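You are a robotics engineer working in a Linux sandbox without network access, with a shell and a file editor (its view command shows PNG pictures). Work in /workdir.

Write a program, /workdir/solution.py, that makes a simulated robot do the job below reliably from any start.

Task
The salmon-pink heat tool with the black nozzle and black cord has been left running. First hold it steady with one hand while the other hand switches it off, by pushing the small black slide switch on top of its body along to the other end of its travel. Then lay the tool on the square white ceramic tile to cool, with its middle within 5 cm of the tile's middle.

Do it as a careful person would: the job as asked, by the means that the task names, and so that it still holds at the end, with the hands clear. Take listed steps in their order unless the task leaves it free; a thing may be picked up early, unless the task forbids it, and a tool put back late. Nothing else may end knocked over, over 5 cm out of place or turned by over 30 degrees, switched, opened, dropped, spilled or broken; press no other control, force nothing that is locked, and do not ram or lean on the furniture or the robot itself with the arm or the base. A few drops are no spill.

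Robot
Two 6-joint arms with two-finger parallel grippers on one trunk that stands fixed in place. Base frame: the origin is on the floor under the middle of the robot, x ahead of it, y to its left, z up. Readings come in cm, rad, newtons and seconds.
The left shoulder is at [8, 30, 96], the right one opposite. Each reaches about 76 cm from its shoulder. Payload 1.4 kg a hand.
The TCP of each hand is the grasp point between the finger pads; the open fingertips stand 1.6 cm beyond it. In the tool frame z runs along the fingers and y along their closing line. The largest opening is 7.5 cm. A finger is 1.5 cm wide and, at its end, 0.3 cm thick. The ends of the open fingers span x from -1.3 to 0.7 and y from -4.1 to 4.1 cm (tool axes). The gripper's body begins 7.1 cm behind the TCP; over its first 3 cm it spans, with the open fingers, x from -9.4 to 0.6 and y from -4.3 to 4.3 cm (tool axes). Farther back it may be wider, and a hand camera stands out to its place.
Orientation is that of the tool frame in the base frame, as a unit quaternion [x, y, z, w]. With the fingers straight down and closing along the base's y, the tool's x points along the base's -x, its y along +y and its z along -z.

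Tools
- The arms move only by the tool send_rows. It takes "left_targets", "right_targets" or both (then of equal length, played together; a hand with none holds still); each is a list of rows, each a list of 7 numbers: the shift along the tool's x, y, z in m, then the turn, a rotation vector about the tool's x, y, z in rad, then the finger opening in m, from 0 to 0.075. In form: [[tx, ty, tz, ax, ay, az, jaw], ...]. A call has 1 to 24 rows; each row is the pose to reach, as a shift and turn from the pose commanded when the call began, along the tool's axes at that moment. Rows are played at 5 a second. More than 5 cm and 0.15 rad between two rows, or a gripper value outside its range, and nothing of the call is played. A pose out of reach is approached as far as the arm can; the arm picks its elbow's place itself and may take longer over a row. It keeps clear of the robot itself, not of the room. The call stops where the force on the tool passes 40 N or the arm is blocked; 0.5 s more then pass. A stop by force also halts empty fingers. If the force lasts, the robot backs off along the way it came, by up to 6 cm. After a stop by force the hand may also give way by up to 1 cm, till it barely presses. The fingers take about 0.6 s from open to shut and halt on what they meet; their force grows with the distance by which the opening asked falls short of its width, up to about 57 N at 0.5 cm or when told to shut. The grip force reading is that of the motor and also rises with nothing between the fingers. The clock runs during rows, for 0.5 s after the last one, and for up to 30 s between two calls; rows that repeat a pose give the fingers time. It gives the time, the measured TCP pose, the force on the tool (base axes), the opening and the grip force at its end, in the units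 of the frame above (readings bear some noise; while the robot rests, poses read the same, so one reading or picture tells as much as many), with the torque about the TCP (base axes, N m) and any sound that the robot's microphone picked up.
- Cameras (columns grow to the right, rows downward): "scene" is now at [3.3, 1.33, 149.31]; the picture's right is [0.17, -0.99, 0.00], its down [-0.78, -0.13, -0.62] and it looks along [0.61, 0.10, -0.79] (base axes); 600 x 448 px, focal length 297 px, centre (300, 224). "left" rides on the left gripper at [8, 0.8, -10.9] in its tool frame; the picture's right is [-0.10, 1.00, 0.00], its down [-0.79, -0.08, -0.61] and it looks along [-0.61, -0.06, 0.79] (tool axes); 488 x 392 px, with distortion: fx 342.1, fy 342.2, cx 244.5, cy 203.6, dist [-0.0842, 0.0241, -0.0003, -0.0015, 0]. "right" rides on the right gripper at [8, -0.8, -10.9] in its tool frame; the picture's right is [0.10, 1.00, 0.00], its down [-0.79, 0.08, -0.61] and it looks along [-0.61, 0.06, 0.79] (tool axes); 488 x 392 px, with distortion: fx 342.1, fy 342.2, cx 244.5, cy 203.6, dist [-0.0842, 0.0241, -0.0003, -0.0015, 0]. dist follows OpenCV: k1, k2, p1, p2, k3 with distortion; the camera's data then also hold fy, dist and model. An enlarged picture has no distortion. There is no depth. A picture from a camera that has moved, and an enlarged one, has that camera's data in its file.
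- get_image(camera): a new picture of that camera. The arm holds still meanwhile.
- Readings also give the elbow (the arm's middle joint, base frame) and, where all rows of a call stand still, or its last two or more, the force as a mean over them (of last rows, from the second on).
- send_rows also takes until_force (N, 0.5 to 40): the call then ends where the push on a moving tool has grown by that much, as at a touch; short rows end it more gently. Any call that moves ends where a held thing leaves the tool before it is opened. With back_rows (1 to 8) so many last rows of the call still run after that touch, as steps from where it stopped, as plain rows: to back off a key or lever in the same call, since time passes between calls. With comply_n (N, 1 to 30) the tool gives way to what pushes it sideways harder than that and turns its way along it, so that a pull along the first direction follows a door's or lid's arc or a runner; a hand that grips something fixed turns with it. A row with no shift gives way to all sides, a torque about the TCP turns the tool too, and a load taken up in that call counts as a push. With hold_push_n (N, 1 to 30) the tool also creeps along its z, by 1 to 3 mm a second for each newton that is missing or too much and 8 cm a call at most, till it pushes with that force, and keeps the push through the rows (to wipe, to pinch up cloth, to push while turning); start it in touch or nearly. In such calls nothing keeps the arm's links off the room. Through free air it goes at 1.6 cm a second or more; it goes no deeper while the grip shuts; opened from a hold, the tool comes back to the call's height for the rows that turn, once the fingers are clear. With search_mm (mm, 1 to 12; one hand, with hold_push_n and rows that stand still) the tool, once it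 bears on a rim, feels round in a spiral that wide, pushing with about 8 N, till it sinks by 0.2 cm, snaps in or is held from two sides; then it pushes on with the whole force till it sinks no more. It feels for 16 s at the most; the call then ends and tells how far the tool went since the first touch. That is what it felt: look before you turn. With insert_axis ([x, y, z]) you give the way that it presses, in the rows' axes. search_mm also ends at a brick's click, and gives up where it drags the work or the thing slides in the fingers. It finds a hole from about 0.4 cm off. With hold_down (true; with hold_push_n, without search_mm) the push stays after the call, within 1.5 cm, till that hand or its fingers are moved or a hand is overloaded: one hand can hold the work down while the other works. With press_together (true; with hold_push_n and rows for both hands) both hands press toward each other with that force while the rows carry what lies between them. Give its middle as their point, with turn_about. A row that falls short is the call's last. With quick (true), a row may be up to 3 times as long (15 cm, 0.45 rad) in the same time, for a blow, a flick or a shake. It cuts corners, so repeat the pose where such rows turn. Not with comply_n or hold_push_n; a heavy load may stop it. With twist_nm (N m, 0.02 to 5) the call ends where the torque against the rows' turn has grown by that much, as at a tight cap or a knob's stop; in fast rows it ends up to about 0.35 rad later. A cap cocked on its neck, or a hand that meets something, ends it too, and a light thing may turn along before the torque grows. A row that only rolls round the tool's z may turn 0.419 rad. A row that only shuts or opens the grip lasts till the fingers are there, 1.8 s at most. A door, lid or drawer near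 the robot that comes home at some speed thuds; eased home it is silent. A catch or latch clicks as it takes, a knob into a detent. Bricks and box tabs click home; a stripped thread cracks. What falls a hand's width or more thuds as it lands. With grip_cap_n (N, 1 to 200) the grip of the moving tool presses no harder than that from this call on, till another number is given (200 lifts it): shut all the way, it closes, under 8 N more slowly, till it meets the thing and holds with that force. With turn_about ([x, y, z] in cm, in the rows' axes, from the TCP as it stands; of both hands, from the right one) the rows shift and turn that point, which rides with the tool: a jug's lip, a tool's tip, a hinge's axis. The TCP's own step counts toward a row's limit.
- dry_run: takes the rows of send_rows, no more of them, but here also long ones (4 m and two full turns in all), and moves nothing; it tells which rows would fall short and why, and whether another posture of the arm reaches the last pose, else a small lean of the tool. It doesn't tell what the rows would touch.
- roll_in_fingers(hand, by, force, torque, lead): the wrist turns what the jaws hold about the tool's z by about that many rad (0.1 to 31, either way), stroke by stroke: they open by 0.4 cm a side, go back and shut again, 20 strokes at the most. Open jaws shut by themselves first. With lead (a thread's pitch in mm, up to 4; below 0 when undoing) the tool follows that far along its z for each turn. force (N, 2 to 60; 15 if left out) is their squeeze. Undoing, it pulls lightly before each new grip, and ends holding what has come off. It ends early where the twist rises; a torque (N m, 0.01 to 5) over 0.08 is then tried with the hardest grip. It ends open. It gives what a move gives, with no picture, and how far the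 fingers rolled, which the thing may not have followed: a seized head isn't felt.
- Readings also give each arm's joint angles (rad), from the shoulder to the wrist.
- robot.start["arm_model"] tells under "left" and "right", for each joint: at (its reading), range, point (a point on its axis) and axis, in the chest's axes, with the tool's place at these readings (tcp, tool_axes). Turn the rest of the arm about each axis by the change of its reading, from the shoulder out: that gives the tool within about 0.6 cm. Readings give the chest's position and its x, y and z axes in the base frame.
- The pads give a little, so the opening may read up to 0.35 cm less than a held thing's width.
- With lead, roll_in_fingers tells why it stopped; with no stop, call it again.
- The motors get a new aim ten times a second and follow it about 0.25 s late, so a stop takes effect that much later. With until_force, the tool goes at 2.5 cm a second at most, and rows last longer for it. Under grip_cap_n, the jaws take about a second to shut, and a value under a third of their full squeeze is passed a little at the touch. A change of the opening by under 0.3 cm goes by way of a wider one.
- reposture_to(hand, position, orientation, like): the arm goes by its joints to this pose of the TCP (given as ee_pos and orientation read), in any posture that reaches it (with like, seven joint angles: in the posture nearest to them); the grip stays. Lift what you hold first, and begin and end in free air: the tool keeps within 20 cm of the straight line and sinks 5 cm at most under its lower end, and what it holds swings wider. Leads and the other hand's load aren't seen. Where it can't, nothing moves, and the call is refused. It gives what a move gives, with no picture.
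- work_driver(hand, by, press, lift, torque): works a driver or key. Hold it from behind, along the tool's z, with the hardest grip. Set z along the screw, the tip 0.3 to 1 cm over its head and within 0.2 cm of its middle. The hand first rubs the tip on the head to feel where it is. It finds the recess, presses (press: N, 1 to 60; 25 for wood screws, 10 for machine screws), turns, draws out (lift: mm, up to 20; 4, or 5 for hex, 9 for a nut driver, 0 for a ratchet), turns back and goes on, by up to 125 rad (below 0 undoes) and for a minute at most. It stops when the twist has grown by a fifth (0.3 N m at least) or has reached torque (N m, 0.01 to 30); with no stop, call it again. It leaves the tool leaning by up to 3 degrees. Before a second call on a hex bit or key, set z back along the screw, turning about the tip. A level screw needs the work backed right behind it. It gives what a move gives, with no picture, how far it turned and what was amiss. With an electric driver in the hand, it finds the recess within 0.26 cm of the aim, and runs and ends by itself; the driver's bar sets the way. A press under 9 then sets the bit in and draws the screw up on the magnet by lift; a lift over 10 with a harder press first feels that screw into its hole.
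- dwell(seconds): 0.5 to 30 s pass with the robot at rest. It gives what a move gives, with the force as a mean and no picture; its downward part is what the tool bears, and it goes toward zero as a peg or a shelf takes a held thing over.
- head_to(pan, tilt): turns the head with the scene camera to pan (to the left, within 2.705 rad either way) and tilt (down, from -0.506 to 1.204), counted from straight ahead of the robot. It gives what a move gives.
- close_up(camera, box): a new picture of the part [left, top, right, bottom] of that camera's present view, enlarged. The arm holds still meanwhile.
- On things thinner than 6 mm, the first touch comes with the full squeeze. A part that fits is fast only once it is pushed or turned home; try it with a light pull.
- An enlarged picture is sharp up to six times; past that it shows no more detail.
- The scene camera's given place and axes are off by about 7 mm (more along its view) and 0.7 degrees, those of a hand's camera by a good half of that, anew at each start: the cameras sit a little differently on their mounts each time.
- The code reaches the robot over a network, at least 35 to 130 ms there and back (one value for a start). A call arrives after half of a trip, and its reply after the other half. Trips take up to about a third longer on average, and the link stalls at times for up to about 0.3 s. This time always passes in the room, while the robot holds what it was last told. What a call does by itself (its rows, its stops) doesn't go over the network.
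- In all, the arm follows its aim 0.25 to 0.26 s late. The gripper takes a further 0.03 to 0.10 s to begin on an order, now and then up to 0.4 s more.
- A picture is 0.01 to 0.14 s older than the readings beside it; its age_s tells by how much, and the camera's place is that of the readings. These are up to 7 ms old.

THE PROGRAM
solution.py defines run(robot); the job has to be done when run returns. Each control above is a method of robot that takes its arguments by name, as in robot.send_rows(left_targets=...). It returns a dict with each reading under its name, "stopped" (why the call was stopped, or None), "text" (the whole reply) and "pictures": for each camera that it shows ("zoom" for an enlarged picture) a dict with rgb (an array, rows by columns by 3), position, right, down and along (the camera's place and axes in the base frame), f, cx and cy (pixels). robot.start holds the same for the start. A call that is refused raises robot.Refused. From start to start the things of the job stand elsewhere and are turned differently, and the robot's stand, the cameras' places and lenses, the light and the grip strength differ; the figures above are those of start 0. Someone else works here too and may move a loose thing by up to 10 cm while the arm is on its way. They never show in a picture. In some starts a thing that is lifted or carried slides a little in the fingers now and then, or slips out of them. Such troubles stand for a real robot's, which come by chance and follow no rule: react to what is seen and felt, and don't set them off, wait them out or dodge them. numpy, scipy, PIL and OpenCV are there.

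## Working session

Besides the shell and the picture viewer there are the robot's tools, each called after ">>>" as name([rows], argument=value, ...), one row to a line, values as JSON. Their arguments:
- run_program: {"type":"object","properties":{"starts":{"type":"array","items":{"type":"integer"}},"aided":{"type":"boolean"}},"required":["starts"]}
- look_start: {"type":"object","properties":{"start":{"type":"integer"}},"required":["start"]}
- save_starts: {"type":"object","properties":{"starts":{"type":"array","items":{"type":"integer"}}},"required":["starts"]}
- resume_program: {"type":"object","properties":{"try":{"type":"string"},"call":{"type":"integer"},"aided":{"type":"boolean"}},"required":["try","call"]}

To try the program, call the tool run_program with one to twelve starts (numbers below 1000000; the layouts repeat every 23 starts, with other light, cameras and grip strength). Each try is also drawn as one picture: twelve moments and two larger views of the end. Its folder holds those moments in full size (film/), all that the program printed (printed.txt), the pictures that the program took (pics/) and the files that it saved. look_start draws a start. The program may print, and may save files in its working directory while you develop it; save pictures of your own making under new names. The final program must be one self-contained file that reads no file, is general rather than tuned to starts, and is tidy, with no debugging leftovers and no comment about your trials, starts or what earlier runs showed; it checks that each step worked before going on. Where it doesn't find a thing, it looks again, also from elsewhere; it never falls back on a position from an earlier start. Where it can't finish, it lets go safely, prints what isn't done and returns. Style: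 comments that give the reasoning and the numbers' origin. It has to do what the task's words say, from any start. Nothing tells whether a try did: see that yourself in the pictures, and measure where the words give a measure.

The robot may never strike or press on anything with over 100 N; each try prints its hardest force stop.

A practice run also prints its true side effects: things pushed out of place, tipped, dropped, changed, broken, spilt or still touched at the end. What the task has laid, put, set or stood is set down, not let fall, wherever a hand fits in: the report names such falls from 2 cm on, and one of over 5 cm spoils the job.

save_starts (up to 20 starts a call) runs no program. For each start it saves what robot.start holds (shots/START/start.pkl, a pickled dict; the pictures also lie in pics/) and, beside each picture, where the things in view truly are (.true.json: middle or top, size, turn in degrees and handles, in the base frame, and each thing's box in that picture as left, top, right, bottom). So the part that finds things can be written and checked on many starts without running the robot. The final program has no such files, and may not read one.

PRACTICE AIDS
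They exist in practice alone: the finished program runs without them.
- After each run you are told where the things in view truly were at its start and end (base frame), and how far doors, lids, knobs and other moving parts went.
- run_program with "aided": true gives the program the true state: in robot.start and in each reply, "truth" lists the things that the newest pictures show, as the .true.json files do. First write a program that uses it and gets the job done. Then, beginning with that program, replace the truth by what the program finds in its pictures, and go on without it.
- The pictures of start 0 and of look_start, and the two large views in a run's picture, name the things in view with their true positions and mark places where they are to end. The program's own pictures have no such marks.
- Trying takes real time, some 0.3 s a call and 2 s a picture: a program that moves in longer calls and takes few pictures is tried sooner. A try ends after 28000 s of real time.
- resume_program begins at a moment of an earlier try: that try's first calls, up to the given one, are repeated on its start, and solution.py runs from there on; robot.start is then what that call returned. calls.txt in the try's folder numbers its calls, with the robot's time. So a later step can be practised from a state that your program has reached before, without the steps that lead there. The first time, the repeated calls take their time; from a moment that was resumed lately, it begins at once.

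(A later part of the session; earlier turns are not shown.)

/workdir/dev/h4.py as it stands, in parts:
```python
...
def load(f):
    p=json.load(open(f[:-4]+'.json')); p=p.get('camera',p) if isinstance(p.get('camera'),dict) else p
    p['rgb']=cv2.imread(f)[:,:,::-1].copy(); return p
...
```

```bash
cd /workdir; cat src/c_arm.py; cat src/d_plan.py
```

```text
# ---------------------------------------------------------------- the arms

# Links and limits, taken from the robot's arm model. The six joints are the azimuth, the
# shoulder, the elbow's bend from straight, and the wrist's pitch, tilt and spin.
SHOULDERS = {"left": np.array([6.0, 30.0, 96.0]), "right": np.array([6.0, -30.0, 96.0])}
SHOULDER_LINK, UPPER_ARM, FOREARM, WRIST_LINK = 2.0, 26.39, 25.23, 7.4
FOREARM_KINK = 0.24
WRIST = np.array([-4.39, 0.0, -16.64])
WRIST_LIMITS = np.array([1.536, 1.536, 2.059])
DOWN = np.diag([-1.0, 1.0, -1.0, 1.0])
OPEN = 7.5
# Parked out here, the hands hide nothing of the work from the head camera.
PARK = {"left": shift(30, 44, 95) @ turn(z=0.5) @ DOWN,
        "right": shift(32, -36, 95) @ turn(z=-0.2) @ DOWN}
BARE_VIEWS = {"left": [PARK["left"]] + [shift(28, y, 93) @ DOWN for y in (30, 20, 10)],
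              "right": [shift(x, y, 93) @ DOWN for x, y in ((36, -12), (28, -8), (28, 0), (32, -4))]}


def solve_arm(side, pose):
    """The joints nearest to this pose of the hand, and how much room they leave to the arm's
    limits, in cm (0.08 rad counts as 1 cm; below 0 the pose is out of reach). It also takes
    whole arrays of poses."""
    rows = np.moveaxis(pose, (-2, -1), (0, 1))
    x, y, z = (np.tensordot(WRIST, row[:3], 1) + row[3] - shoulder
               for row, shoulder in zip(rows, SHOULDERS[side]))
    azimuth = np.arctan2(y, x)
    ahead = np.cos(azimuth) * rows[0, :3] + np.sin(azimuth) * rows[1, :3]
    across = np.cos(azimuth) * rows[1, :3] - np.sin(azimuth) * rows[0, :3]
    lean = np.arctan2(ahead[2], -rows[2, 2])
    out = np.hypot(x, y) - SHOULDER_LINK - WRIST_LINK * np.sin(lean)
    up = z + WRIST_LINK * np.cos(lean)
    slack = UPPER_ARM + FOREARM - np.hypot(out, up)
    span = UPPER_ARM + FOREARM - np.maximum(slack, 0.2)
    bend = np.arccos(np.maximum((span ** 2 - UPPER_ARM ** 2 - FOREARM ** 2)
                                / (2 * UPPER_ARM * FOREARM), -1))
    shoulder = np.arctan2(out, up) - np.arctan2(FOREARM * np.sin(bend),
                                                UPPER_ARM + FOREARM * np.cos(bend))
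    wrist = np.stack([np.pi - lean - shoulder - bend - FOREARM_KINK,
                      np.arcsin(np.clip(across[2], -1, 1)), np.arctan2(-across[0], across[1])], -1)
    room = np.minimum(slack, np.min(WRIST_LIMITS - np.abs(wrist), axis=-1) / 0.08)
    wrist = np.clip(wrist, 0.02 - WRIST_LIMITS, WRIST_LIMITS - 0.02)
    return np.concatenate([np.stack([azimuth, shoulder, bend], -1), wrist], -1), room


def hand_pose(side, joints):
    azimuth, shoulder, bend, pitch, tilt, spin = joints
    lean = np.pi - shoulder - bend - FOREARM_KINK - pitch
    out = (SHOULDER_LINK + UPPER_ARM * np.sin(shoulder) + FOREARM * np.sin(shoulder + bend)
           + WRIST_LINK * np.sin(lean))
    up = (UPPER_ARM * np.cos(shoulder) + FOREARM * np.cos(shoulder + bend)
          - WRIST_LINK * np.cos(lean))
    return (shift(*SHOULDERS[side]) @ turn(z=azimuth) @ shift(out, 0, up) @ turn(y=-lean)
            @ turn(x=tilt) @ turn(z=spin) @ DOWN @ shift(*-WRIST))


class Arm:
    """One arm. It keeps the pose last commanded, since the rows of a call count from there."""

    def __init__(self, robot, side):
        self.robot, self.side = robot, side
        self.read(robot.start)
        self.command, self.jaw = self.pose, OPEN
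        self.clicked = False
        self.way_out = None
        self.camera_error = None
        self.camera_estimates = []
        self.calibrate(robot.start["pictures"][side])

    def read(self, reply):
        self.pose = shift(*reply[f"{self.side}_ee_pos"])
        self.pose[:3, :3] = Rotation.from_quat(reply[f"{self.side}_orientation"]).as_matrix()
        self.width = reply[f"{self.side}_width"]

    def play(self, poses):
        """Send these poses as rows. Sixteen to a call keep its whole turn small enough for
        the rotation vectors of neighbouring rows to stay within the allowed step."""
        for first in range(0, len(poses), 16):
            batch = poses[first:first + 16]
            steps = [invert(self.command) @ pose for pose in batch]
            rows = [[*map(float, step[:3, 3] / 100), *map(float, rotation_vector(step)),
                     self.jaw / 100] for step in steps]
            reply = self.robot.send_rows(**{f"{self.side}_targets": rows})
            self.read(reply)
            self.clicked |= "click" in reply["text"]
            self.command = batch[-1]
            if reply["stopped"] or "out of reach" in reply["text"]:
                self.command = self.pose
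                raise Setback(f"the {self.side} arm stopped: {reply['stopped'] or 'out of reach'}")

    def follow(self, path, step):
        """Go along path(0 to 1) by at most `step` cm a row, 0.03 rad counting as 1 cm. The last
        row is repeated, so that the arm is at rest for the readings and for a picture."""
        samples = [path(t) for t in np.linspace(0, 1, 21)]
        changes = [invert(a) @ b for a, b in zip(samples, samples[1:])]
        length = 20 * max(max(np.linalg.norm(change[:3, 3]),
                              np.linalg.norm(rotation_vector(change)) / 0.03) for change in changes)
        times = np.linspace(0, 1, int(length / step) + 2)[1:]
        self.play([path(t) for t in (*times, 1)])

    def straight(self, goal, step=1.5):
        """Move in a straight line, as far as the joints allow."""
        start = self.command
        change = invert(start) @ goal

        def path(t):
            pose = start @ shift(*t * change[:3, 3]) @ turn(*t * rotation_vector(change))
            return hand_pose(self.side, solve_arm(self.side, pose)[0])

        self.follow(path, step)

    def nudge(self, offset, step=1.0):
        self.straight(shift(*offset) @ self.command, step)

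    def settle(self, goal):
        """The soft joints stop up to 1 cm short, so what the readings miss is added on."""
        self.straight(goal)
        for _ in range(3):
            miss = goal[:3, 3] - self.pose[:3, 3]
            if np.linalg.norm(miss) < 0.35:
                break
            self.nudge(np.clip(miss, -1, 1))

    def travel(self, goal):
        """A long move through free air. It goes by the joints, so all of it is within reach,
        and the shoulder first lifts the hand to about 17 cm above the table."""
        def raised(pose):
            lift = max(TABLE_Z + 17 - pose[2, 3], 0) / 45
            return solve_arm(self.side, pose)[0] - (0, lift, 0, 0, 0, 0)

        stops = [solve_arm(self.side, self.command)[0], raised(self.command), raised(goal),
                 solve_arm(self.side, goal)[0]]
        for a, b in zip(stops, stops[1:]):
            if np.abs(b - a).max() > 0.005:
                self.follow(lambda t, a=a, b=b: hand_pose(self.side, a + t * (b - a)), 3.2)

    def touch(self, direction, limit):
        """Go on along this direction till the hand stops following, and tell whether it did.
        The arm gives about 2.5 N for each cm that it is held back, far less than the friction
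        in its force readings, so the position is the better sense of touch."""
        for _ in range(int(limit / 0.5)):
            before = self.pose[:3, 3]
            self.nudge(0.5 * np.asarray(direction))
            if (self.pose[:3, 3] - before) @ direction < 0.2:
                return True
        return False

    def fingers(self, opening):
        self.jaw = opening
        self.play([self.command] * 3)

    def park(self):
        """Leave the work by the way out that was noted for it, and go aside."""
        way_out, self.way_out = self.way_out, None
        if way_out is not None:
            self.straight(way_out)
        self.travel(PARK[self.side])
        if self.jaw != OPEN:
            self.fingers(OPEN)

    def picture(self):
        return self.robot.get_image(camera=self.side)["pictures"][self.side]

    def view(self):
        return View(self.picture(), self.pose[:3, :3] @ self.camera_error)

    def calibrate(self, picture):
        """Take the camera's mounting error as known once two pictures agree on it."""
        error = mount_error(View(picture), self.pose)
        if error is not None:
            for earlier in self.camera_estimates:
                if np.linalg.norm(error - earlier) < 0.4:
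                    self.camera_error = (error + earlier) / 2
            self.camera_estimates.append(error)

    def prepare_camera(self):
        """Show the open fingertips against the bare front of the table till the camera's
        place is known. Failing that, the given place has to do."""
        for pose in BARE_VIEWS[self.side]:
            if self.camera_error is None:
                self.travel(pose)
                self.calibrate(self.picture())
        if self.camera_error is None:
            self.camera_error = np.median(self.camera_estimates or [np.zeros(3)], axis=0)


# ---------------------------------------------------------------- grasps and pushes

# The tool is carried this high: clear of the tile and the cord, yet with little way to fall.
CARRY_HEIGHT = 2.8
# Its weight pulls the hand down by about this much.
SAG = 1.6
CORD_END, NOZZLE_END = 1, -1
# The switching hand looks from these distances, drawn back along its fingers.
FAR_LOOK, NEAR_LOOK = 9.0, 3.5

# For keeping things apart they are covered with balls (x, y, z, radius). Those of the hand
# follow its given measures and its outline in the head camera's pictures.
FINGER_BALLS = np.array([(-0.3, 0.1, 1.0, 0.7), (-0.5, 0.3, -0.4, 0.9), (-0.9, 0.5, -2, 1.3),
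                         (-0.8, 0.8, -4, 1.3), (-2.8, 0.8, -4, 1.3), (-1, 1.1, -6, 1.4),
                         (-3.5, 1.1, -6, 1.4), (-6, 1.1, -6, 1.4)])
PALM_BALLS = np.array([(x, y, -8.2, 1.7) for x in (-0.8, -3.2, -5.6, -8) for y in (-3, 0, 3)]
                      + [(-8.5, 0, -10.5, 2), (-4.4, 0, -11, 3.4), (-4.4, 0, -14, 3.4),
                         (-4.4, 0, -18, 5.5), (9, 0, -12.3, 2)]
                      + [(x, 0, -12.6, 0.9) for x in (0.5, 2.5, 4.5, 6.5)])
# The corners of the shut fingertips' end, and of their section 2 cm higher up.
TIP_END = np.array([(x, y, 1.6) for x in (-1.05, 0.45) for y in (-0.3, 0.3)])
TIP_SHANK = np.array([(x, y, -0.4) for x in (-1.6, 0.5) for y in (-0.6, 0.6)])
HAND_CAMERA = np.array([8.0, 0.0, -10.9])
TOOL_BALLS = np.array([(x, 0, 0, np.interp(x, *np.vstack([NOZZLE, BODY]).T))
                       for x in range(-10, 13)] + [(x, 0, 2.4, 0.8) for x in (1, 2)])
HOT_AIR_BALLS = np.array([(x, 0, 0, 2.0) for x in range(-20, -10, 2)])


def hand_balls(opening):
    finger = FINGER_BALLS + (0, opening / 2, 0, 0)
    return np.vstack([finger, finger * (1, -1, 1, 1), PALM_BALLS])


def placed(poses, balls):
    """The balls at each of these poses."""
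    return np.array([np.column_stack([apply(pose, balls[:, :3]), balls[:, 3]]) for pose in poses])


def gaps(sets, balls):
    """The least gap between each of these sets of balls and one other set."""
    flat = sets.reshape(-1, 4)
    nearest = (cdist(flat[:, :3], balls[:, :3]) - balls[:, 3]).min(axis=1) - flat[:, 3]
    return nearest.reshape(len(sets), -1).min(axis=1)


def tightness(room, least):
    """The cost of having this much room, in cm: none from 2.5 cm on, infinite under `least`.
    All costs of the plan are on this scale."""
    return np.where(room < least, np.inf, 1.5 * np.maximum(2.5 - room, 0))


def palm_cost(poses):
    """The cost of how near the hand's body and camera come to the tool and to the tile."""
    balls = placed(poses, PALM_BALLS)
    height = (balls[..., 2] - balls[..., 3]).min(axis=1) + RADIUS - TILE_THICKNESS
    return tightness(np.minimum(gaps(balls, TOOL_BALLS), height), 0.8)


def grasp_pose(x, camera_end, lean, roll):
    """A hand's pose in the tool's frame: astride the barrel at x, its camera toward one end,
    leaning toward that end and rolled about the barrel. Rolled, it takes the barrel less deep,
    so that the lower finger clears the table."""
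    return (turn(x=roll) @ shift(x, 0, 0.2 + 1.8 * abs(roll))
            @ turn(z=np.pi if camera_end == CORD_END else 0) @ turn(y=-lean) @ DOWN)


def list_grasps():
    """The usable grasps and their costs. Upright and near the middle is the surest."""
    choices = list(itertools.product((-1.5, 2, 6), (CORD_END, NOZZLE_END),
                                     np.radians(range(-15, 51, 5)), np.radians(range(-20, 21, 10))))
    poses = np.array([grasp_pose(*choice) for choice in choices])
    x, _, lean, roll = np.array(choices).T
    costs = palm_cost(poses) / 2 + abs(x - 2) / 3 + abs(lean - 0.2) / 0.5 + (roll / 0.25) ** 2
    return poses[costs < np.inf], costs[costs < np.inf]


def backed_off(grasp, height, aside=0.0):
    """The grasp drawn off the barrel by this height, and moved toward its camera's end."""
    outward = -grasp[:3, 2] * (0, 1, 1)
    offset = height * outward / np.linalg.norm(outward) + (aside * np.sign(grasp[0, 0]), 0, 0)
    return shift(*offset) @ grasp


def lead(push):
    """How far the fingertips' end stands ahead of their lowest point, toward the cord."""
    return apply(push, TIP_END)[:, 0].max()


def list_pushes():
    """The usable ways to push and their costs. Each is the pose of a hand with shut fingers,
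    in the tool's axes, whose fingertips have their lowest point at the origin."""
    poses, costs = [], []
    for bearing, lean, spin in itertools.product(range(-120, 121, 15), range(10, 61, 10),
                                                 range(-120, 121, 15)):
        pose = (turn(z=np.radians(bearing)) @ turn(y=-np.radians(lean))
                @ turn(z=np.radians(spin)) @ DOWN)
        pose = pose @ shift(0.3 + 0.75 * np.tanh(3 * pose[2, 0]), 0, -1.6)
        ahead, _, height = apply(pose, np.vstack([TIP_END, TIP_SHANK])).T
        # The fingers must meet the switch low, on its face. If they overhang it by more than
        # 15 degrees, they come down on its top edge and ride over it.
        if height[np.argmax(ahead - 0.27 * height)] - height.min() < 0.45:
            eye = apply(pose, HAND_CAMERA + (0, 0, -NEAR_LOOK))
            poses.append(pose)
            # Seen from less than 35 degrees up, the switch has less and less salmon around it.
            costs.append(6 * max(0.57 - eye[2] / np.linalg.norm(eye), 0)
                         + abs(lean - 35) / 25 + 1.5 * lead(pose))
    poses = np.array(poses)
    costs = np.array(costs) + palm_cost(shift(z=RADIUS) @ poses)
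    return poses[costs < 3.5], costs[costs < 3.5]


def looking(push, back):
    """The pose in the tool's frame from which this push's hand looks at the switch."""
    return shift(0, 0, RADIUS + 1) @ push @ shift(z=-back)


def push_stations(push):
    """The poses in the tool's frame that bound this push: both ends of its stroke and its look."""
    return [shift(-0.7 - lead(push), 0, RADIUS + 1.2) @ push,
            shift(1.7 - lead(push), 0, RADIUS) @ push, looking(push, FAR_LOOK)]


def pair_costs(grasps, pushes):
    """For each grasp and each push, the cost of how near the two hands come to one another.
    The holding hand also has to stay out of the other's line of sight to the switch."""
    swept = []
    for push in pushes:
        sights = [np.linspace(apply(looking(push, back), HAND_CAMERA), (1.4, 0, 3), 8)
                  for back in (NEAR_LOOK, FAR_LOOK)]
        swept.append(np.vstack([*placed(push_stations(push), hand_balls(0)),
                                np.column_stack([np.vstack(sights), np.zeros(16)])]))
    swept = np.array(swept)
    # Only a grasp behind the switch leaves room for the other hand.
    room = [gaps(swept, balls) if grasp[0, 3] > 4 else np.zeros(len(swept))
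            for grasp, balls in zip(grasps, placed(grasps, hand_balls(2 * RADIUS)))]
    return 2.5 * tightness(np.array(room), 1.5)


def likeness(poses, pose):
    """How like this pose the others are: 1 for the same, a third at 2 cm or 20 degrees off."""
    change = poses - pose
    return np.exp(-np.sum(change[:, :3, :3] ** 2, axis=(1, 2)) / 0.24
                  - np.sum(change[:, :3, 3] ** 2, axis=1) / 4)


# ---------------------------------------------------------------- planning

OTHER = {"left": "right", "right": "left"}
# The cord's socket is in the wall behind the table. Some 10 cm of error here do no harm,
# as it only serves to rank places.
SOCKET = np.array([120.0, 6.0])
REGRASP_COST = 6.0


def between(start, goal, t):
    """The level pose on the way from start (t = 0) to goal (t = 1)."""
    return lying(*(1 - t) * start[:3, 3] + t * goal[:3, 3],
                 heading(start) + t * wrap(heading(goal) - heading(start)))


def way(start, goal):
    """How far the tool's ends move between two poses, roughly."""
    return distance(start, goal) + HALF_LENGTH * abs(wrap(heading(goal) - heading(start)))


def cord_cost(place, first):
    """How ill the cord takes to this place of the tool. It springs back toward the shape it
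    had at first, so it turns a tool that is let go at another angle to it; drawn taut or
    wound up it drags the tool, and swung to the left it sweeps over the papers there."""
    def cord(pose):
        end = apply(pose, (12, 0, 0))[:2]
        x, y = SOCKET - end
        # From a tool that points its cord's end at the robot, the cord curls round by the right.
        bend = (wrap(heading(first) + 1.4) - 1.4 + wrap(heading(pose) - heading(first))
                - np.arctan2(y, x))
        # The length taken up, with a bend of about 3 cm radius. The whole cord has some 88 cm.
        return end[1], bend, np.hypot(x, y) + 3 * abs(bend - np.sin(bend))

    (side_0, bend_0, length_0), (side, bend, length) = cord(first), cord(place)
    return (((bend - bend_0) / 0.7) ** 2
            + (max(length - 78, 0) / 6) ** 2 + 1.5 * max(length - max(length_0, 87), 0)
            + max(abs(bend) - max(abs(bend_0), 2.9), 0) / 0.15 + max(side - max(side_0, 12), 0) / 2)


def tile_gap(place, tile):
    """How far the tool's side stays from the tile's edge. Its nozzle passes over the tile."""
    points = apply(invert(tile) @ place, [(x, 0, 0) for x in (-4, 0, 4, 9)])[:, :2]
    return np.linalg.norm(np.maximum(np.abs(points) - TILE_SIDE / 2, 0), axis=1).min() - RADIUS


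def strain(side, places, poses, lifts=(0, CARRY_HEIGHT + SAG)):
    """For each place of the tool and each pose in its frame, the cost of the arm's reach."""
    world = np.asarray(places)[:, None] @ np.asarray(poses)
    return tightness(np.min([solve_arm(side, shift(z=z) @ world)[1] for z in lifts], axis=0), 0.4)


def wrist_sides(side, places, poses):
    """For each place and each pose in the tool's frame, how far the wrist is out to its side."""
    return np.sign(SHOULDERS[side][1]) * np.asarray(places)[:, 1] @ (poses @ (*WRIST, 1)).T


def list_places(tool, tile, first):
    """Places for the tool with their costs, and which of them are on the tile. The first one
    is where the tool lies."""
    table = [shift(x, y) @ tool @ turn(z=np.radians(yaw)) for x in range(-18, 10, 3)
             for y in range(-24, 7, 3) for yaw in range(-75, 76, 15)]
    # Past the tile the table ends, and nearer than 38 cm the hands would crowd the trunk.
    table = [place for place in table if place[0, 3] > 38 and place[1, 3] > tile[1, 3]
             and tile_gap(place, tile) > 1 and cord_cost(place, first) < 9]
    # Where an arm's reach ends, up to 2 of the 5 cm allowed are given up toward its shoulder.
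    middle = tile[:3, 3] + (0, 0, RADIUS)
    ways = [(shoulder - middle) * (1, 1, 0) for shoulder in SHOULDERS.values()]
    shorts = [np.zeros(3)] + [cm * v / np.linalg.norm(v) for cm in (1, 2) for v in ways]
    places = [tool, *table] + [lying(*middle + short, yaw) for short in shorts
                               for yaw in np.radians(range(0, 360, 10))]
    on_tile = np.arange(len(places)) > len(table)
    costs = np.array([cord_cost(place, first) + way(tool, place) / 15
                      + 2 * there * distance(place, tile) for place, there in zip(places, on_tile)])
    # Staying saves a lift, and whatever the cord could do there it has done already.
    costs[0] = -1.5
    return np.array(places), costs, on_tile


class Planner:
    """Chooses grasps, pushes and places by what the whole rest of the job costs. A grasp either
    serves the next step, or brings the tool to a place on the table from which another does.
    Arrays of costs have a row for each place and a column for each grasp."""

    def __init__(self):
        self.grasps, costs = list_grasps()
        self.grasp_costs = {side: costs.copy() for side in OTHER}
        self.in_hot_air = gaps(placed(self.grasps, PALM_BALLS), HOT_AIR_BALLS) < 0.5
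        self.pushes, self.push_costs = list_pushes()
        self.stations = np.array([push_stations(push) for push in self.pushes])
        self.pair_costs = pair_costs(self.grasps, self.pushes)
        self.first = None
        self.places = self.pick = self.bring = self.release = self.work = None

    def pushing(self, side, places):
        """For each grasp of the other hand in turn, what each push costs this hand at each of
        these places, and which pushes those are."""
        costs = self.push_costs + np.max([strain(side, places, stations, (0,))
                                          for stations in self.stations.swapaxes(0, 1)], axis=0)
        own = wrist_sides(side, places, self.stations[:, 1])
        for pairs, other in zip(self.pair_costs, wrist_sides(OTHER[side], places, self.grasps).T):
            fit = np.flatnonzero(pairs < np.inf)
            # With each wrist on its own side, the arms do not cross on their way.
            yield np.where(own[:, fit] + other[:, None] > 6, costs[:, fit] + pairs[fit], np.inf), fit

    def update(self, tool, tile, running):
        self.first = tool if self.first is None else self.first
        self.places, costs, on_tile = list_places(tool, tile, self.first)
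        halfway = [between(tool, place, 0.5) for place in self.places]
        self.pick, self.bring, self.work, arrive = {}, {}, {}, {}
        for side in OTHER:
            reach = strain(side, self.places, self.grasps)
            self.pick[side] = reach + self.grasp_costs[side]
            arrive[side] = reach + costs[:, None]
            # On the way from here the wrist may meet its stop.
            self.bring[side] = arrive[side] + strain(side, halfway, self.grasps) / 2
            self.work[side] = np.full(reach.shape, np.inf)

        def taking_anew(step):
            return REGRASP_COST + np.min([self.pick[side] + step[side].min(axis=0)
                                          for side in OTHER], axis=(0, 2))

        # What is left to do once the tool is let go at each place.
        self.release = np.where(on_tile, 0, taking_anew({side: arrive[side][on_tile]
                                                         for side in OTHER}))
        if not running:
            return
        for side in OTHER:
            self.pick[side] += 6 * self.in_hot_air
            # What is left to do if the tool is held at each place for switching off.
            pushing = [pushes.min(axis=1, initial=np.inf)
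                       for pushes, _ in self.pushing(OTHER[side], self.places[~on_tile])]
            self.work[side][~on_tile] = (np.transpose(pushing)
                                         + (self.bring[side] + self.release[:, None]).min(axis=0))
        self.release = np.where(on_tile, np.inf, taking_anew({side: arrive[side] + self.work[side]
                                                              for side in OTHER}))

    def onward(self, side):
        return self.bring[side] + np.minimum(self.work[side], self.release[:, None])

    def choose_grasp(self):
        """The hand and the number of the best grasp. Grasps like it then count as worse, so
        that a setback is not repeated the same way."""
        totals = {side: self.pick[side][0] + self.onward(side).min(axis=0) for side in OTHER}
        side = cheapest((costs.min(), side) for side, costs in totals.items())[1]
        if side is None:
            raise Setback("no grasp reaches the tool")
        index = totals[side].argmin()
        self.grasp_costs[side] += 2 * likeness(self.grasps, self.grasps[index])
        return side, index

    def choose_place(self, side, index):
        """Where this grasp takes the tool next (None if it stays), and whether it is to be
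        switched off there."""
        costs = self.onward(side)[:, index]
        best = costs.argmin()
        if costs[best] == np.inf:
            raise Setback("this grasp leads nowhere")
        return self.places[best] if best else None, self.work[side][best, index] <= self.release[best]

    def choose_push(self, side, index, tool):
        """The best push of this hand while the other holds the tool by that grasp."""
        costs, fit = list(self.pushing(side, [tool]))[index]
        if costs.min(initial=np.inf) == np.inf:
            raise Setback(f"the {side} hand does not reach the switch")
        push = self.pushes[fit[costs.argmin()]]
        self.push_costs += 2 * likeness(self.pushes, push)
        return push
```

```bash
cd /workdir; head -60 runs/011_start4/debug.txt | cut -c1-200; echo ------; cat runs/012_start4/printed.txt | cut -c1-220 | head -60; cat solution.py | tail -50
```

```text
0s mount_error [ 0.09 -0.2  -0.2 ]
0s mount_error [ 0.55  0.24 -0.1 ]
11s clear_hands ok None
12s pic 6 ['scene']  T[51.8, 17.1, 78.4] y-160.0 t0
12s pic 7 ['zoom']  T[51.8, 17.1, 78.4] y-160.0 t0 sw0.9
12s locate_tool (53.4,17.6,78.4 y-161 t-1) mm0.008
12s find_switch (1.0, -1)
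12s find_tile (45.9,-6.3,76.7 y-18 t0)
12s pic 8 ['zoom']  T[51.8, 17.1, 78.4] y-160.0 t0 sw0.9
12s find_tile (45.7,-6.2,76.7 y-18 t0)
12s survey ok (53.4,17.6,78.4 y-161 t0)
12s choose_grasp right[C x6 l45 r-10]
18s pic 10 ['right']  T[51.8, 17.1, 78.4] y-160.0 t0 sw0.9
18s mount_error [ 0.59  0.25 -0.08]
22s pic 13 ['right']  T[51.8, 17.1, 78.4] y-160.0 t0 sw0.9
22s locate_tool (51.7,18.0,79.1 y-161 t-0) mm0.010
24s straight right at[45.3 15.  83.5] err[-0.  -0.   0.5] w7.49
24s pic 15 ['right']  T[51.8, 17.1, 78.4] y-160.0 t0 sw0.9
26s straight right at[45.8 15.6 79.8] err[-0.2 -0.2  0.4] w7.49
27s straight right at[46.  15.9 79.5] err[-0.2 -0.1  0.5] w7.49
28s take ok (51.6,17.8,78.9 y-161 t0)
28s pic 19 ['zoom']  T[51.9, 17.3, 78.4] y-162.0 t0 sw0.9
28s find_tile None
28s choose_place ('None', True)
28s move_on ok (51.6,17.8,78.9 y-161 t0)
31s straight right at[46.3 16.2 79.5] err[0.1 0.2 1.7] w4.86
31s pic 21 ['left']  T[52.1, 17.6, 78.4] y-162.0 t0 sw0.9
31s mount_error [-0.04 -0.23 -0.11]
33s choose_push <b90 l40 s75>
37s pic 25 ['left']  T[52.1, 17.6, 78.4] y-162.0 t0 sw0.9
37s locate_tool (50.9,18.7,80.2 y-164 t-2) mm0.006
39s straight left at[50.1 22.  88. ] err[0.  0.2 0.4] w0.0
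39s pic 27 ['left']  T[52.1, 17.6, 78.4] y-162.0 t0 sw0.9
39s locate_tool (51.0,18.3,79.9 y-165 t-2) mm0.007
39s find_switch (0.68, 5)
41s straight left at[52.2 20.1 85.3] err[0.  0.1 0.4] w0.0
42s straight left at[52.4 20.1 85.2] err[0.2 0.2 0.6] w0.0
44s straight left at[52.4 19.9 83.2] err[0.2 0.2 0.7] w0.0
45s straight left at[52.4 19.8 82.7] err[0.2 0.1 0.7] w0.0
46s straight left at[52.5 19.8 82.1] err[0.3 0.2 0.6] w0.0
47s straight left at[52.5 19.8 81.8] err[0.3 0.2 0.8] w0.0
48s straight left at[52.5 19.8 81.8] err[0.3 0.3 1.3] w0.0
49s straight left at[52.5 19.8 81.8] err[0.7 0.3 1.3] w0.0
50s straight left at[52.5 19.8 81.8] err[1.1 0.4 1.3] w0.0
51s straight left at[52.4 19.8 81.8] err[1.4 0.5 1.3] w0.0
52s straight left at[52.4 19.8 81.9] err[1.8 0.5 1.3] w0.0
53s straight left at[52.4 19.7 81.9] err[2.1 0.6 1.4] w0.0
54s straight left at[52.2 19.7 81.9] err[2.3 0.7 1.4] w0.0
55s straight left at[52.9 20.  84.2] err[-0.  -0.1  0.3] w0.0
57s straight left at[50.3 21.2 86.8] err[ 0.1 -0.2 -0.5] w0.0
57s pic 43 ['left']  T[52.2, 17.6, 78.4] y-162.0 t0 sw0.9
57s locate_tool (51.3,18.4,79.7 y-165 t-2) mm0.006
57s find_switch (0.76, 5)
59s straight left at[52.2 20.2 85.1] err[-0.2  0.1  0.4] w0.0
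60s straight left at[52.4 20.1 84.8] err[-0.2  0.1  0.5] w0.0
62s straight left at[52.9 19.9 83.1] err[0.3 0.1 0.8] w0.0
63s straight left at[53.  19.9 82.6] err[0.3 0.2 0.8] w0.0
64s straight left at[53.  19.9 82.2] err[0.3 0.2 0.8] w0.0
65s straight left at[53.  19.8 81.9] err[0.3 0.1 1. ] w0.0
66s straight left at[53.  19.8 81.8] err[0.3 0.2 1.5] w0.0
------
import numpy as np
from scipy.spatial.transform import Rotation
def run(robot):
    r=robot.start; out=[]
    R=Rotation.from_quat(r['left_orientation']); d=R.inv().apply([np.cos(np.radians(-165)),np.sin(np.radians(-165)),0])*0.004
    def show(r,t): out.append(f"{t} L{r['left_ee_pos']} F{r['left_wrist_force']} M{r['left_moment']} rot{np.degrees((Rotation.from_quat(r['left_orientation'])*R.inv()).as_rotvec()).round(1)} R{r['right_ee_pos']} F{r['right_wrist_force']} {'click' in r['text']}")
    show(r,0)
    for i in range(14):
        r=robot.send_rows(left_targets=[[*map(float,d),0,0,0,0]]*2); show(r,round(0.4*(i+1),1))
        if i%3==1:
            p=robot.get_image(camera='left')
            out.append(str([(t['name'],t.get('centre'),t.get('yaw'),t.get('now')) for t in p['truth'] if 'heat' in t['name']]))
        if 'click' in r['text']: break
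    robot.get_image(camera='right')
    open('debug.txt','w').write('\n'.join(out))
```

```bash
cd /workdir; cat runs/011_start0/debug.txt | cut -c1-200; cat runs/011_start0/printed.txt | cut -c1-300; ls runs/011_start0 runs/011_start0/pics runs/011_start0/film
```

```text
0s mount_error [-0.25 -0.32  0.13]
0s mount_error None
11s clear_hands ok None
12s pic 6 ['scene']  T[63.8, 14.6, 78.5] y82.0 t2
12s pic 7 ['zoom']  T[63.8, 14.6, 78.5] y82.0 t2 sw0.9
12s locate_tool (63.9,13.9,78.4 y84 t1) mm0.004
12s find_switch (1.04, 1)
12s find_tile (62.5,-9.7,76.7 y-51 t0)
12s pic 8 ['zoom']  T[63.8, 14.6, 78.5] y82.0 t2 sw0.9
12s find_tile (62.1,-9.7,76.7 y-51 t0)
12s survey ok (63.9,13.9,78.4 y84 t0)
12s choose_grasp left[C x6 l40 r-20]
12s pic 9 ['left']  T[63.8, 14.6, 78.5] y82.0 t2 sw0.9
12s mount_error [-0.36 -0.28  0.16]
26s pic 13 ['left']  T[63.8, 14.6, 78.5] y82.0 t2 sw0.9
26s locate_tool (63.7,14.0,78.0 y82 t1) mm0.016
28s straight left at[63.2 21.3 82.6] err[-0.1  0.1  0.5] w7.5
28s pic 15 ['left']  T[63.8, 14.6, 78.5] y82.0 t2 sw0.9
29s straight left at[64.3 20.  79.6] err[-0.1  0.   0.6] w7.5
30s straight left at[64.4 20.  79.2] err[0.1 0.  0.8] w7.5
32s take ok (63.8,14.1,78.2 y82 t0)
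32s pic 19 ['zoom']  T[64.1, 14.5, 78.5] y81.0 t2 sw0.9
32s find_tile (62.0,-9.5,76.7 y-51 t0)
32s choose_place ('(57.8,11.1,78.2 y82 t0)', True)
37s straight left at[63.3 20.5 81. ] err[-1.   0.4 -2.4] w4.85
39s straight left at[57.5 17.6 81.8] err[-0.9  0.5 -2.1] w4.85
39s carry ok (57.8,11.1,78.2 y82 t0)
39s pic 22 ['zoom']  T[56.8, 11.9, 80.9] y81.0 t6 sw0.9
39s find_tile (62.0,-9.5,76.7 y-51 t0)
42s straight left at[58.7 17.3 79.3] err[-0.1  0.5  0.3] w4.85
43s straight left at[58.9 17.2 79.2] err[0.1 0.4 0.7] w4.83
43s set_down ok (58.4,11.2,78.4 y83 t0)
43s move_on ok (58.4,11.2,78.4 y83 t0)
44s straight left at[59.5 17.  79. ] err[0.7 0.2 1.8] w4.83
47s pic 27 ['right']  T[58.9, 11.4, 78.4] y81.0 t1 sw0.9
47s mount_error [-0.17  0.29 -0.29]
49s pic 29 ['right']  T[58.9, 11.3, 78.4] y81.0 t1 sw0.9
49s mount_error [-0.18  0.26 -0.26]
50s choose_push <b-45 l40 s-90>
55s pic 33 ['right']  T[58.9, 11.3, 78.4] y81.0 t1 sw0.9
55s locate_tool (59.3,10.4,77.0 y83 t-2) mm0.007
57s straight right at[56.4  8.7 84.8] err[-0.1  0.   0.5] w0.0
57s pic 35 ['right']  T[59.0, 11.3, 78.4] y81.0 t1 sw0.9
57s locate_tool (59.5,10.6,77.2 y82 t-2) mm0.003
57s find_switch (1.04, 2)
59s straight right at[58.5  9.  82.8] err[0.  0.1 0.6] w0.0
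60s straight right at[58.4  8.8 82.2] err[-0.1  0.   0.7] w0.0
62s straight right at[58.8  9.1 81.1] err[0.4 0.3 1.6] w0.0
63s straight right at[58.9  9.2 81.1] err[0.5 0.4 2.1] w0.0
64s straight right at[58.8  9.4 81.1] err[0.6 0.2 2. ] w0.0
65s straight right at[58.8  9.6 81.1] err[ 0.8 -0.1  2. ] w0.0
66s straight right at[58.9  9.7 81.1] err[ 1.  -0.4  2.1] w0.0
67s straight right at[58.9 10.2 81.1] err[ 1.2 -0.3  2. ] w0.0
68s straight right at[58.7 10.5 81.1] err[ 1.2 -0.4  2. ] w0.0
69s straight right at[58.8 10.6 81.1] err[ 1.3 -0.7  2. ] w0.0
70s straight right at[58.9 10.9 81.1] err[ 1.5 -0.9  2.1] w0.0
71s straight right at[59.  11.1 81.1] err[ 1.6 -1.   2. ] w0.0
72s 48 send_rows None ['heard: click']
72s straight right at[58.8 11.8 81.1] err[ 1.5 -0.9  2. ] w0.0
74s straight right at[58.8 11.9 81.1] err[ 1.6 -1.   2. ] w0.0
75s straight right at[58.5 11.  81.4] err[-0.3 -0.1 -1.7] w0.0
77s straight right at[56.7  8.9 83.4] err[-0.1  0.  -1.1] w0.0
77s pic 52 ['right']  T[59.4, 11.8, 78.4] y82.0 t0 sw-0.0
77s locate_tool (60.0,11.2,77.2 y83 t-3) mm0.003
77s find_switch (2.0, 1)
79s straight right at[53.1  7.3 89.4] err[ 0.3  0.  -0.5] w0.0
87s switch_off ok (58.4,11.2,78.4 y83 t0)
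87s pic 58 ['zoom']  T[59.4, 11.7, 78.4] y82.0 t0 sw-0.0
87s find_tile (62.0,-9.5,76.7 y-51 t0)
87s choose_place ('(62.0,-9.5,79.1 y110 t0)', False)
91s straight left at[57.8 17.7 81.1] err[-1.1  0.5 -2.4] w4.83
92s straight left at[58.1 11.  82.1] err[-1.   0.7 -2.3] w4.83
94s straight left at[58.4  4.  83.4] err[-1.   0.7 -1.3] w4.83
96s straight left at[58.7 -3.  82.7] err[-1.   0.9 -1.6] w4.83
96s carry ok (62.0,-9.5,79.1 y110 t0)
96s pic 63 ['zoom']  T[60.7, -8.1, 81.3] y108.0 t7 sw0.0
96s find_tile (61.8,-9.6,76.7 y-54 t0)
99s straight left at[60.  -4.  80.3] err[-0.1  0.4  0.4] w4.83
100s straight left at[60.3 -4.1 80.2] err[0.1 0.3 0.9] w4.83
100s set_down ok (62.6,-9.6,79.5 y110 t0)
100s move_on ok (62.6,-9.6,79.5 y110 t0)
101s straight left at[60.4 -4.  80.3] err[0.1 0.1 0. ] w4.83
101s peek before open
101s pic 67 ['zoom']  T[62.5, -9.2, 79.2] y109.0 t4 sw0.0
103s peek after open
103s pic 69 ['zoom']  T[62.5, -9.2, 79.2] y109.0 t2 sw0.0
105s straight left at[58.  -4.  86.8] err[ 0.4  0.1 -0.5] w7.5
113s clear_hands ok (62.6,-9.6,79.5 y110 t0)
114s pic 75 ['scene']  T[62.5, -9.2, 79.2] y109.0 t2 sw0.0
114s pic 76 ['zoom']  T[62.5, -9.2, 79.2] y109.0 t2 sw0.0
114s locate_tool (63.2,-10.2,78.6 y110 t-0) mm0.017
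114s find_switch (2.04, 2)
114s find_tile (35.8,43.0,76.7 y0 t0)
114s pic 77 ['zoom']  T[62.5, -9.2, 79.2] y109.0 t2 sw0.0
114s find_tile None
114s pic 78 ['zoom']  T[62.5, -9.2, 79.2] y109.0 t2 sw0.0
114s find_tile (62.0,-9.4,76.7 y-54 t0)
114s survey ok (62.8,-10.1,79.1 y110 t0)
The left hand takes the tool.
The tool is switched off.
Done: the heat tool is off and lies on the tile.
runs/011_start0:
calls.txt
debug.txt
film
film.png
pics
printed.txt
solution.py

runs/011_start0/film:
00_0s.png
01_11s.png
02_21s.png
03_37s.png
04_49s.png
05_59s.png
06_65s.png
07_77s.png
08_91s.png
09_101s.png
10_113s.png
11_116s.png

runs/011_start0/pics:
000_left.json
000_left.png
000_right.json
000_right.png
000_scene.json
000_scene.png
008_scene.json
008_scene.png
009_zoom.json
009_zoom.png
010_zoom.json
010_zoom.png
011_left.json
011_left.png
016_left.json
016_left.png
019_left.json
019_left.png
023_zoom.json
023_zoom.png
027_zoom.json
027_zoom.png
033_right.json
033_right.png
036_right.json
036_right.png
041_right.json
041_right.png
043_right.json
043_right.png
064_right.json
064_right.png
071_zoom.json
071_zoom.png
078_zoom.json
078_zoom.png
082_zoom.json
082_zoom.png
085_zoom.json
085_zoom.png
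093_scene.json
093_scene.png
094_zoom.json
094_zoom.png
095_zoom.json
095_zoom.png
096_zoom.json
096_zoom.png
```

View /workdir/runs/011_start0/film.png

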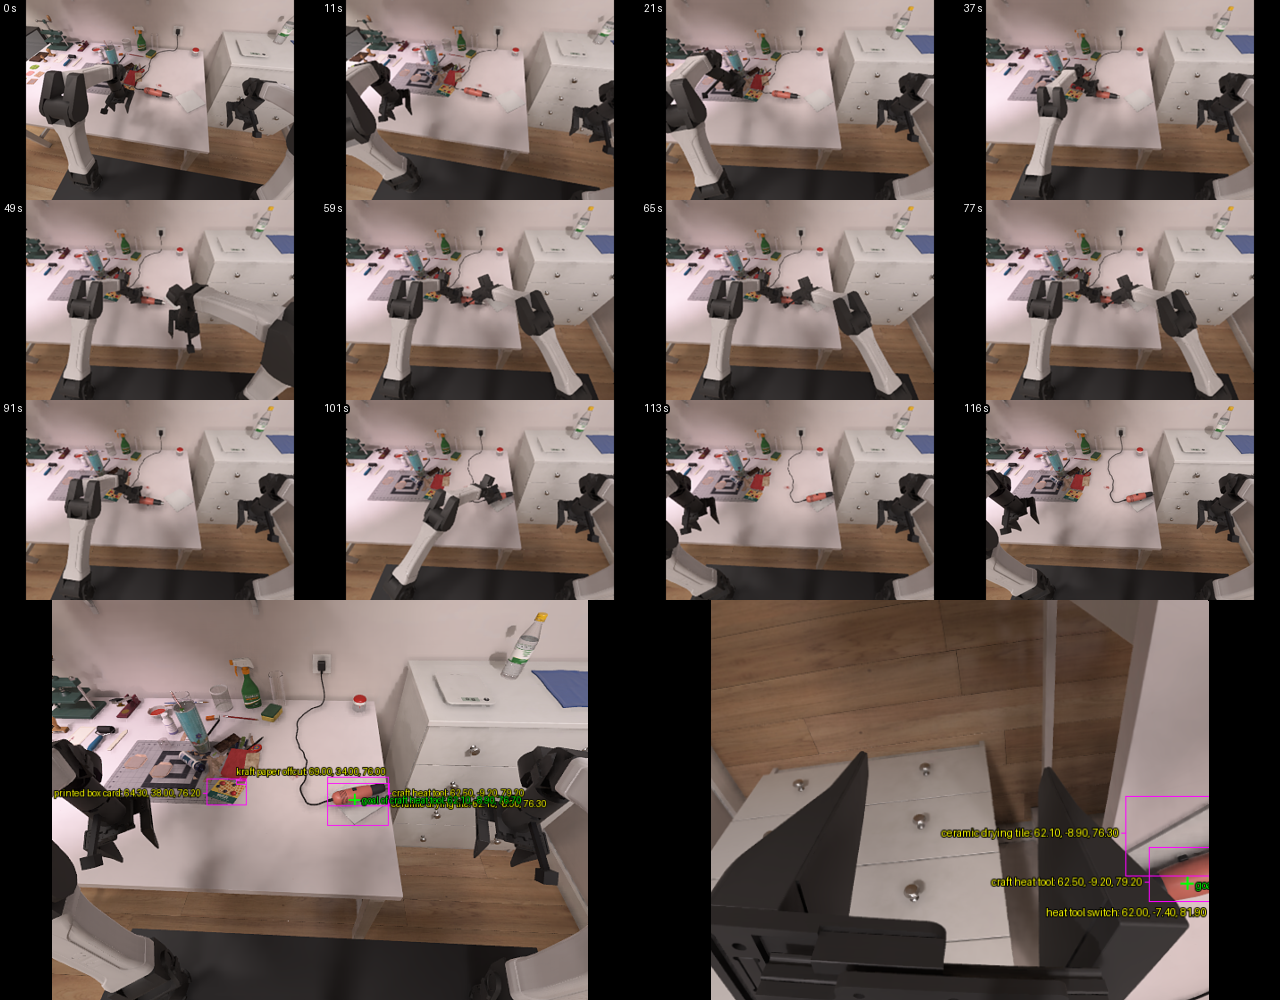

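```bash
cd /workdir; cat shots/0/pics/000_scene.true.json | python3 -c "
import json,sys
d=json.load(sys.stdin)
for t in (d if isinstance(d,list) else d.get('things',d)): print(t)
" | cut -c1-260; cat runs/012_start4/debug.txt | cut -c1-240
```

```text
{'name': 'craft heat tool', 'centre': [63.8, 14.6, 78.5], 'size': [21.4, 4.8, 4.8], 'yaw': 82.0, 'tilt': 2, 'foot_top_z': [76.0, 81.0], 'box': [259, 195, 327, 219]}
{'name': 'drying tile', 'top': [62.1, -8.9, 76.7], 'size': [13.0, 13.0], 'yaw': 38.0}
{'name': 'printed box card', 'centre': [64.3, 38.0, 76.2], 'size': [11.2, 8.8, 0.0], 'yaw': -108.0, 'tilt': 0, 'foot_top_z': [76.2, 76.2], 'box': [219, 190, 244, 202]}
{'name': 'pale paper offcut', 'centre': [68.2, 33.8, 76.0], 'corners': [[68.9, 34.8, 76.0], [68.1, 35.6, 76.0], [67.3, 32.6, 76.0], [68.4, 32.1, 76.0]], 'top_z': 76.0, 'own_corners': [[68.1, 35.6, 76.0], [67.3, 32.6, 76.0], [68.4, 32.1, 76.0], [68.9, 34.8, 76.
{'name': 'kraft paper offcut', 'centre': [69.0, 34.0, 76.0], 'corners': [[70.1, 35.6, 76.0], [68.3, 35.8, 76.0], [67.9, 32.5, 76.0], [69.8, 32.1, 76.0]], 'top_z': 76.0, 'own_corners': [[68.3, 35.8, 76.0], [67.9, 32.5, 76.0], [69.8, 32.1, 76.0], [70.1, 35.6, 76
{'name': 'ceramic drying tile', 'centre': [62.1, -8.9, 76.3], 'size': [15.0, 15.0, 0.7], 'yaw': 38.0, 'tilt': 0, 'foot_top_z': [76.0, 76.7], 'box': [334, 201, 402, 254]}
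{'name': 'red painted card', 'centre': [77.7, 36.7, 77.0], 'size': [15.2, 10.7, 0.0], 'yaw': -4.0, 'tilt': 6, 'foot_top_z': [76.0, 78.0], 'box': [217, 157, 259, 194]}
{'name': 'dyed paper sheet', 'centre': [79.4, 32.3, 76.8], 'corners': [[85.0, 31.2, 77.2], [83.1, 36.1, 77.5], [73.8, 33.5, 76.5], [75.5, 28.4, 76.0]], 'top_z': 77.5, 'own_corners': [[73.8, 33.5, 76.5], [75.5, 28.4, 76.0], [85.0, 31.2, 77.2], [83.1, 36.1, 77.5
0 L[52.54, 19.8, 81.82] F[-1.2, 0.9, 3.3] M[0.1, 0.05, -0.04] rot[0. 0. 0.] R[46.41, 16.2, 79.53] F[-3.2, -4.7, 3.9] False
0.4 L[52.53, 19.78, 81.83] F[4.4, 1.6, 4.7] M[0.07, 0.07, -0.04] rot[-0.2 -0.5  0.3] R[46.42, 16.19, 79.52] F[-3.8, -3.8, 4.0] False
0.8 L[52.5, 19.77, 81.85] F[5.8, 2.3, 4.8] M[0.1, 0.05, 0.0] rot[-0.2 -1.3  0.4] R[46.42, 16.19, 79.52] F[-3.7, -4.5, 4.5] False
[('craft heat tool', [52.2, 17.6, 78.4], -162.0, None), ('heat tool switch', [51.3, 17.3, 81.2], None, 0.9), ('heat tool cord', [76.8, 4.7, 78.1], None, None)]
1.2 L[52.43, 19.78, 81.86] F[5.5, 3.3, 3.8] M[0.05, 0.08, -0.03] rot[-0.2 -2.3  0.4] R[46.43, 16.18, 79.52] F[-3.7, -3.7, 4.4] False
1.6 L[52.39, 19.76, 81.88] F[5.7, 2.3, 3.2] M[-0.01, 0.03, -0.03] rot[-0.2 -3.1  0.5] R[46.43, 16.18, 79.52] F[-4.0, -4.4, 4.9] False
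2.0 L[52.32, 19.73, 81.86] F[6.6, 2.2, 3.1] M[0.01, -0.05, -0.04] rot[-0.2 -3.9  0.6] R[46.43, 16.18, 79.52] F[-3.0, -4.6, 3.9] False
[('craft heat tool', [52.2, 17.6, 78.4], -162.0, None), ('heat tool switch', [51.3, 17.3, 81.2], None, 0.9), ('heat tool cord', [76.8, 4.7, 78.1], None, None)]
2.4 L[52.16, 19.72, 81.89] F[6.0, 2.7, 3.0] M[-0.02, -0.06, -0.05] rot[-0.2 -4.4  0.7] R[46.43, 16.18, 79.52] F[-2.4, -4.4, 5.0] False
2.8 L[51.81, 19.66, 81.88] F[5.5, 3.9, 2.0] M[-0.02, -0.08, -0.04] rot[-0.2 -4.5  0.8] R[46.44, 16.18, 79.52] F[-3.3, -4.3, 4.4] False
3.2 L[51.42, 19.6, 81.81] F[6.1, 3.6, 3.0] M[-0.07, -0.07, -0.03] rot[-0.2 -4.3  0.9] R[46.44, 16.19, 79.52] F[-3.5, -3.6, 3.6] False
[('craft heat tool', [52.2, 17.6, 78.4], -162.0, None), ('heat tool switch', [51.3, 17.3, 81.2], None, 0.9), ('heat tool cord', [76.8, 4.7, 78.1], None, None)]
3.6 L[50.96, 19.54, 81.77] F[5.9, 4.4, 1.8] M[-0.06, -0.08, -0.04] rot[-0.2 -4.3  0.9] R[46.44, 16.19, 79.53] F[-3.4, -4.7, 4.4] False
4.0 L[50.57, 19.5, 81.68] F[6.3, 4.1, 1.8] M[-0.07, -0.06, -0.02] rot[-0.2 -4.1  0.9] R[46.44, 16.19, 79.52] F[-2.8, -3.9, 4.7] False
4.4 L[50.14, 19.4, 81.62] F[2.1, 3.3, 3.8] M[-0.08, -0.09, -0.05] rot[-0.1 -4.1  0.9] R[46.44, 16.19, 79.53] F[-3.6, -3.3, 3.5] False
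[('craft heat tool', [52.2, 17.6, 78.4], -162.0, None), ('heat tool switch', [51.3, 17.3, 81.2], None, 0.9), ('heat tool cord', [76.8, 4.7, 78.1], None, None)]
4.8 L[49.76, 19.37, 81.59] F[6.2, 3.6, 1.8] M[-0.07, -0.08, -0.05] rot[-0.  -4.   1.1] R[46.45, 16.19, 79.53] F[-3.4, -3.7, 4.6] False
5.2 L[49.16, 19.24, 81.5] F[5.6, 4.5, 3.1] M[-0.08, -0.19, 0.11] rot[ 0.1 -3.4  1.1] R[46.45, 16.19, 79.53] F[-2.1, -3.5, 4.1] False
5.6 L[48.76, 19.23, 81.44] F[8.4, 4.5, 0.8] M[-0.06, -0.03, 0.01] rot[ 0.2 -3.4  1.1] R[46.45, 16.19, 79.52] F[-3.2, -4.1, 4.0] False
[('craft heat tool', [52.2, 17.6, 78.4], -162.0, None), ('heat tool switch', [51.3, 17.3, 81.2], None, 0.9), ('heat tool cord', [76.8, 4.7, 78.1], None, None)]
```

```bash
cd /workdir; cp -r src src_v2; cat dev/tp.py; grep -n "lead\|TIP_END\|TIP_SHANK" src/*.py dev/hook.py dev/tp.py
```

```text
import sys,glob,pickle,json,time
t0=time.time()
exec(''.join(open('../src/'+f).read() for f in('a_head.py','b_vision.py','c_arm.py','d_plan.py')))
def thing(tr,name):
    for t in tr or []:
        if t['name']==name: return t
def TT(t): return lying(*t['centre'],np.radians(t['yaw']))
def fp(P): return 'stay' if P is None else f"({P[0,3]:.0f},{P[1,3]:.0f},{np.degrees(heading(P)):.0f})"
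def fg(g):
    R=g[:3,:3]; roll=np.degrees(np.arctan(R[2,1]/R[1,1])); end='C' if g[0,0]>0 else 'N'
    return f"[{end} x{g[0,3]:.0f} l{np.degrees(np.arcsin(-R[0,2]*np.sign(g[0,0]))):.0f} r{roll:.0f}]"
def fq(q):
    b=np.arctan2(q[1,2],q[0,2]); l=np.arccos(-q[2,2]); r=turn(y=l)@turn(z=-b)@q@DOWN
    return f"<b{np.degrees(b):.0f} l{np.degrees(l):.0f} s{np.degrees(heading(r)):.0f}>"
LAY=[]
for i in range(23):
    th=json.load(open(f'../shots/{i}/pics/000_scene.true.json'))['things']; k=thing(th,'drying tile')
    LAY.append((TT(thing(th,'craft heat tool')),lying(*k['top'],np.radians(k['yaw']))))
import copy
P0=Planner()
def world_balls(side,pose,opening):
    j=solve_arm(side,pose)[0]; pose=hand_pose(side,j)
    F=pose@shift(*WRIST)@invert(turn(x=j[4])@turn(z=j[5])@DOWN)
    hb=hand_balls(opening).copy(); hb[hb[:,3]==5.5,3]=4.5
    return np.vstack([placed([pose],hb)[0],placed([F],np.array([(4,0,0,3.6),(7.5,0,0,3.6),(0,0,7.4,4.5),(0,0,12,4.5)]))[0]])
def sweep(T,side,G,Q):
    o=OTHER[side]; H=world_balls(side,T@G,4.8)
    st=[gaps(world_balls(o,T@s,0)[None],H)[0] for s in push_stations(Q)]
    def raised(pose): return solve_arm(o,pose)[0]-(0,max(TABLE_Z+17-pose[2,3],0)/45,0,0,0,0)
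    E=T@looking(Q,FAR_LOOK); stops=[raised(PARK[o]),raised(E),solve_arm(o,E)[0]]
    tr=[min(gaps(world_balls(o,hand_pose(o,a+t*(b-a)),0)[None],H)[0] for t in np.linspace(0,1,30)) for a,b in zip(stops,stops[1:])]
    return min(st),min(tr)
def chain(T,K):
    out=fp(T)+' tile'+fp(K); running=True; log=[]; p=copy.deepcopy(P0)
    for n in range(4):
        p.update(T,K,running)
        try: side,g=p.choose_grasp()
        except Setback: return out+' FAIL',None
        G=p.grasps[g]
        out+=f" | {side[0]}{fg(G)} s{strain(side,[T],[G])[0,0]:.1f}"
        N,sw=p.choose_place(side,g)
        if sw:
            T=T if N is None else N
            cs,fit=list(p.pushing(OTHER[side],[T]))[g]; q=fit[cs.argmin()]; Q=p.pushes[q]
            out+=f" W{fp(N)} {fq(Q)} gap{2.5-p.pair_costs[g,q]/3.75:.1f}/%.1f/%.1f"%sweep(T,side,G,Q)+f" s{cs.min()-p.pair_costs[g,q]-p.push_costs[q]:.1f} c{p.push_costs[q]:.1f}"
            log.append((T,side,g,q))
            running=False; p.update(T,K,running); N,sw=p.choose_place(side,g)
        T=T if N is None else N
        out+=f" ->{fp(N)} s{strain(side,[T],[G])[0,0]:.1f} cord{cord_cost(T,p.first):.1f}"
        if distance(T,K)<2.5: return out+f' off{distance(T,K):.0f}',log
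    return out+' LOOP',None
if __name__=='__main__':
    print(len(P0.grasps),len(P0.pushes),np.isfinite(P0.pair_costs).any(1).sum(),time.time()-t0)
    for i,(T,K) in enumerate(LAY):
        if sys.argv[1:] and str(i) not in sys.argv[1:]: continue
        t0=time.time(); o,l=chain(T,K); print(i,o,round(time.time()-t0,1),flush=True)
src/d_plan.py:22:TIP_END = np.array([(x, y, 1.6) for x in (-1.05, 0.45) for y in (-0.3, 0.3)])
src/d_plan.py:23:TIP_SHANK = np.array([(x, y, -0.4) for x in (-1.6, 0.5) for y in (-0.6, 0.6)])
src/d_plan.py:85:def lead(push):
src/d_plan.py:87:    return apply(push, TIP_END)[:, 0].max()
src/d_plan.py:99:        ahead, _, height = apply(pose, np.vstack([TIP_END, TIP_SHANK])).T
src/d_plan.py:107:                         + abs(lean - 35) / 25 + 1.5 * lead(pose))
src/d_plan.py:120:    return [shift(-0.7 - lead(push), 0, RADIUS + 1.2) @ push,
src/d_plan.py:121:            shift(1.7 - lead(push), 0, RADIUS) @ push, looking(push, FAR_LOOK)]
src/d_plan.py:303:            raise Setback("this grasp leads nowhere")
src/e_job.py:224:            return (invert(frame) @ pose @ invert(push))[:3, 3] + (lead(push), 0, 0)
src/e_job.py:226:        start = place + SWITCH_BOX[0][0] - 1.1 - lead(push)
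```

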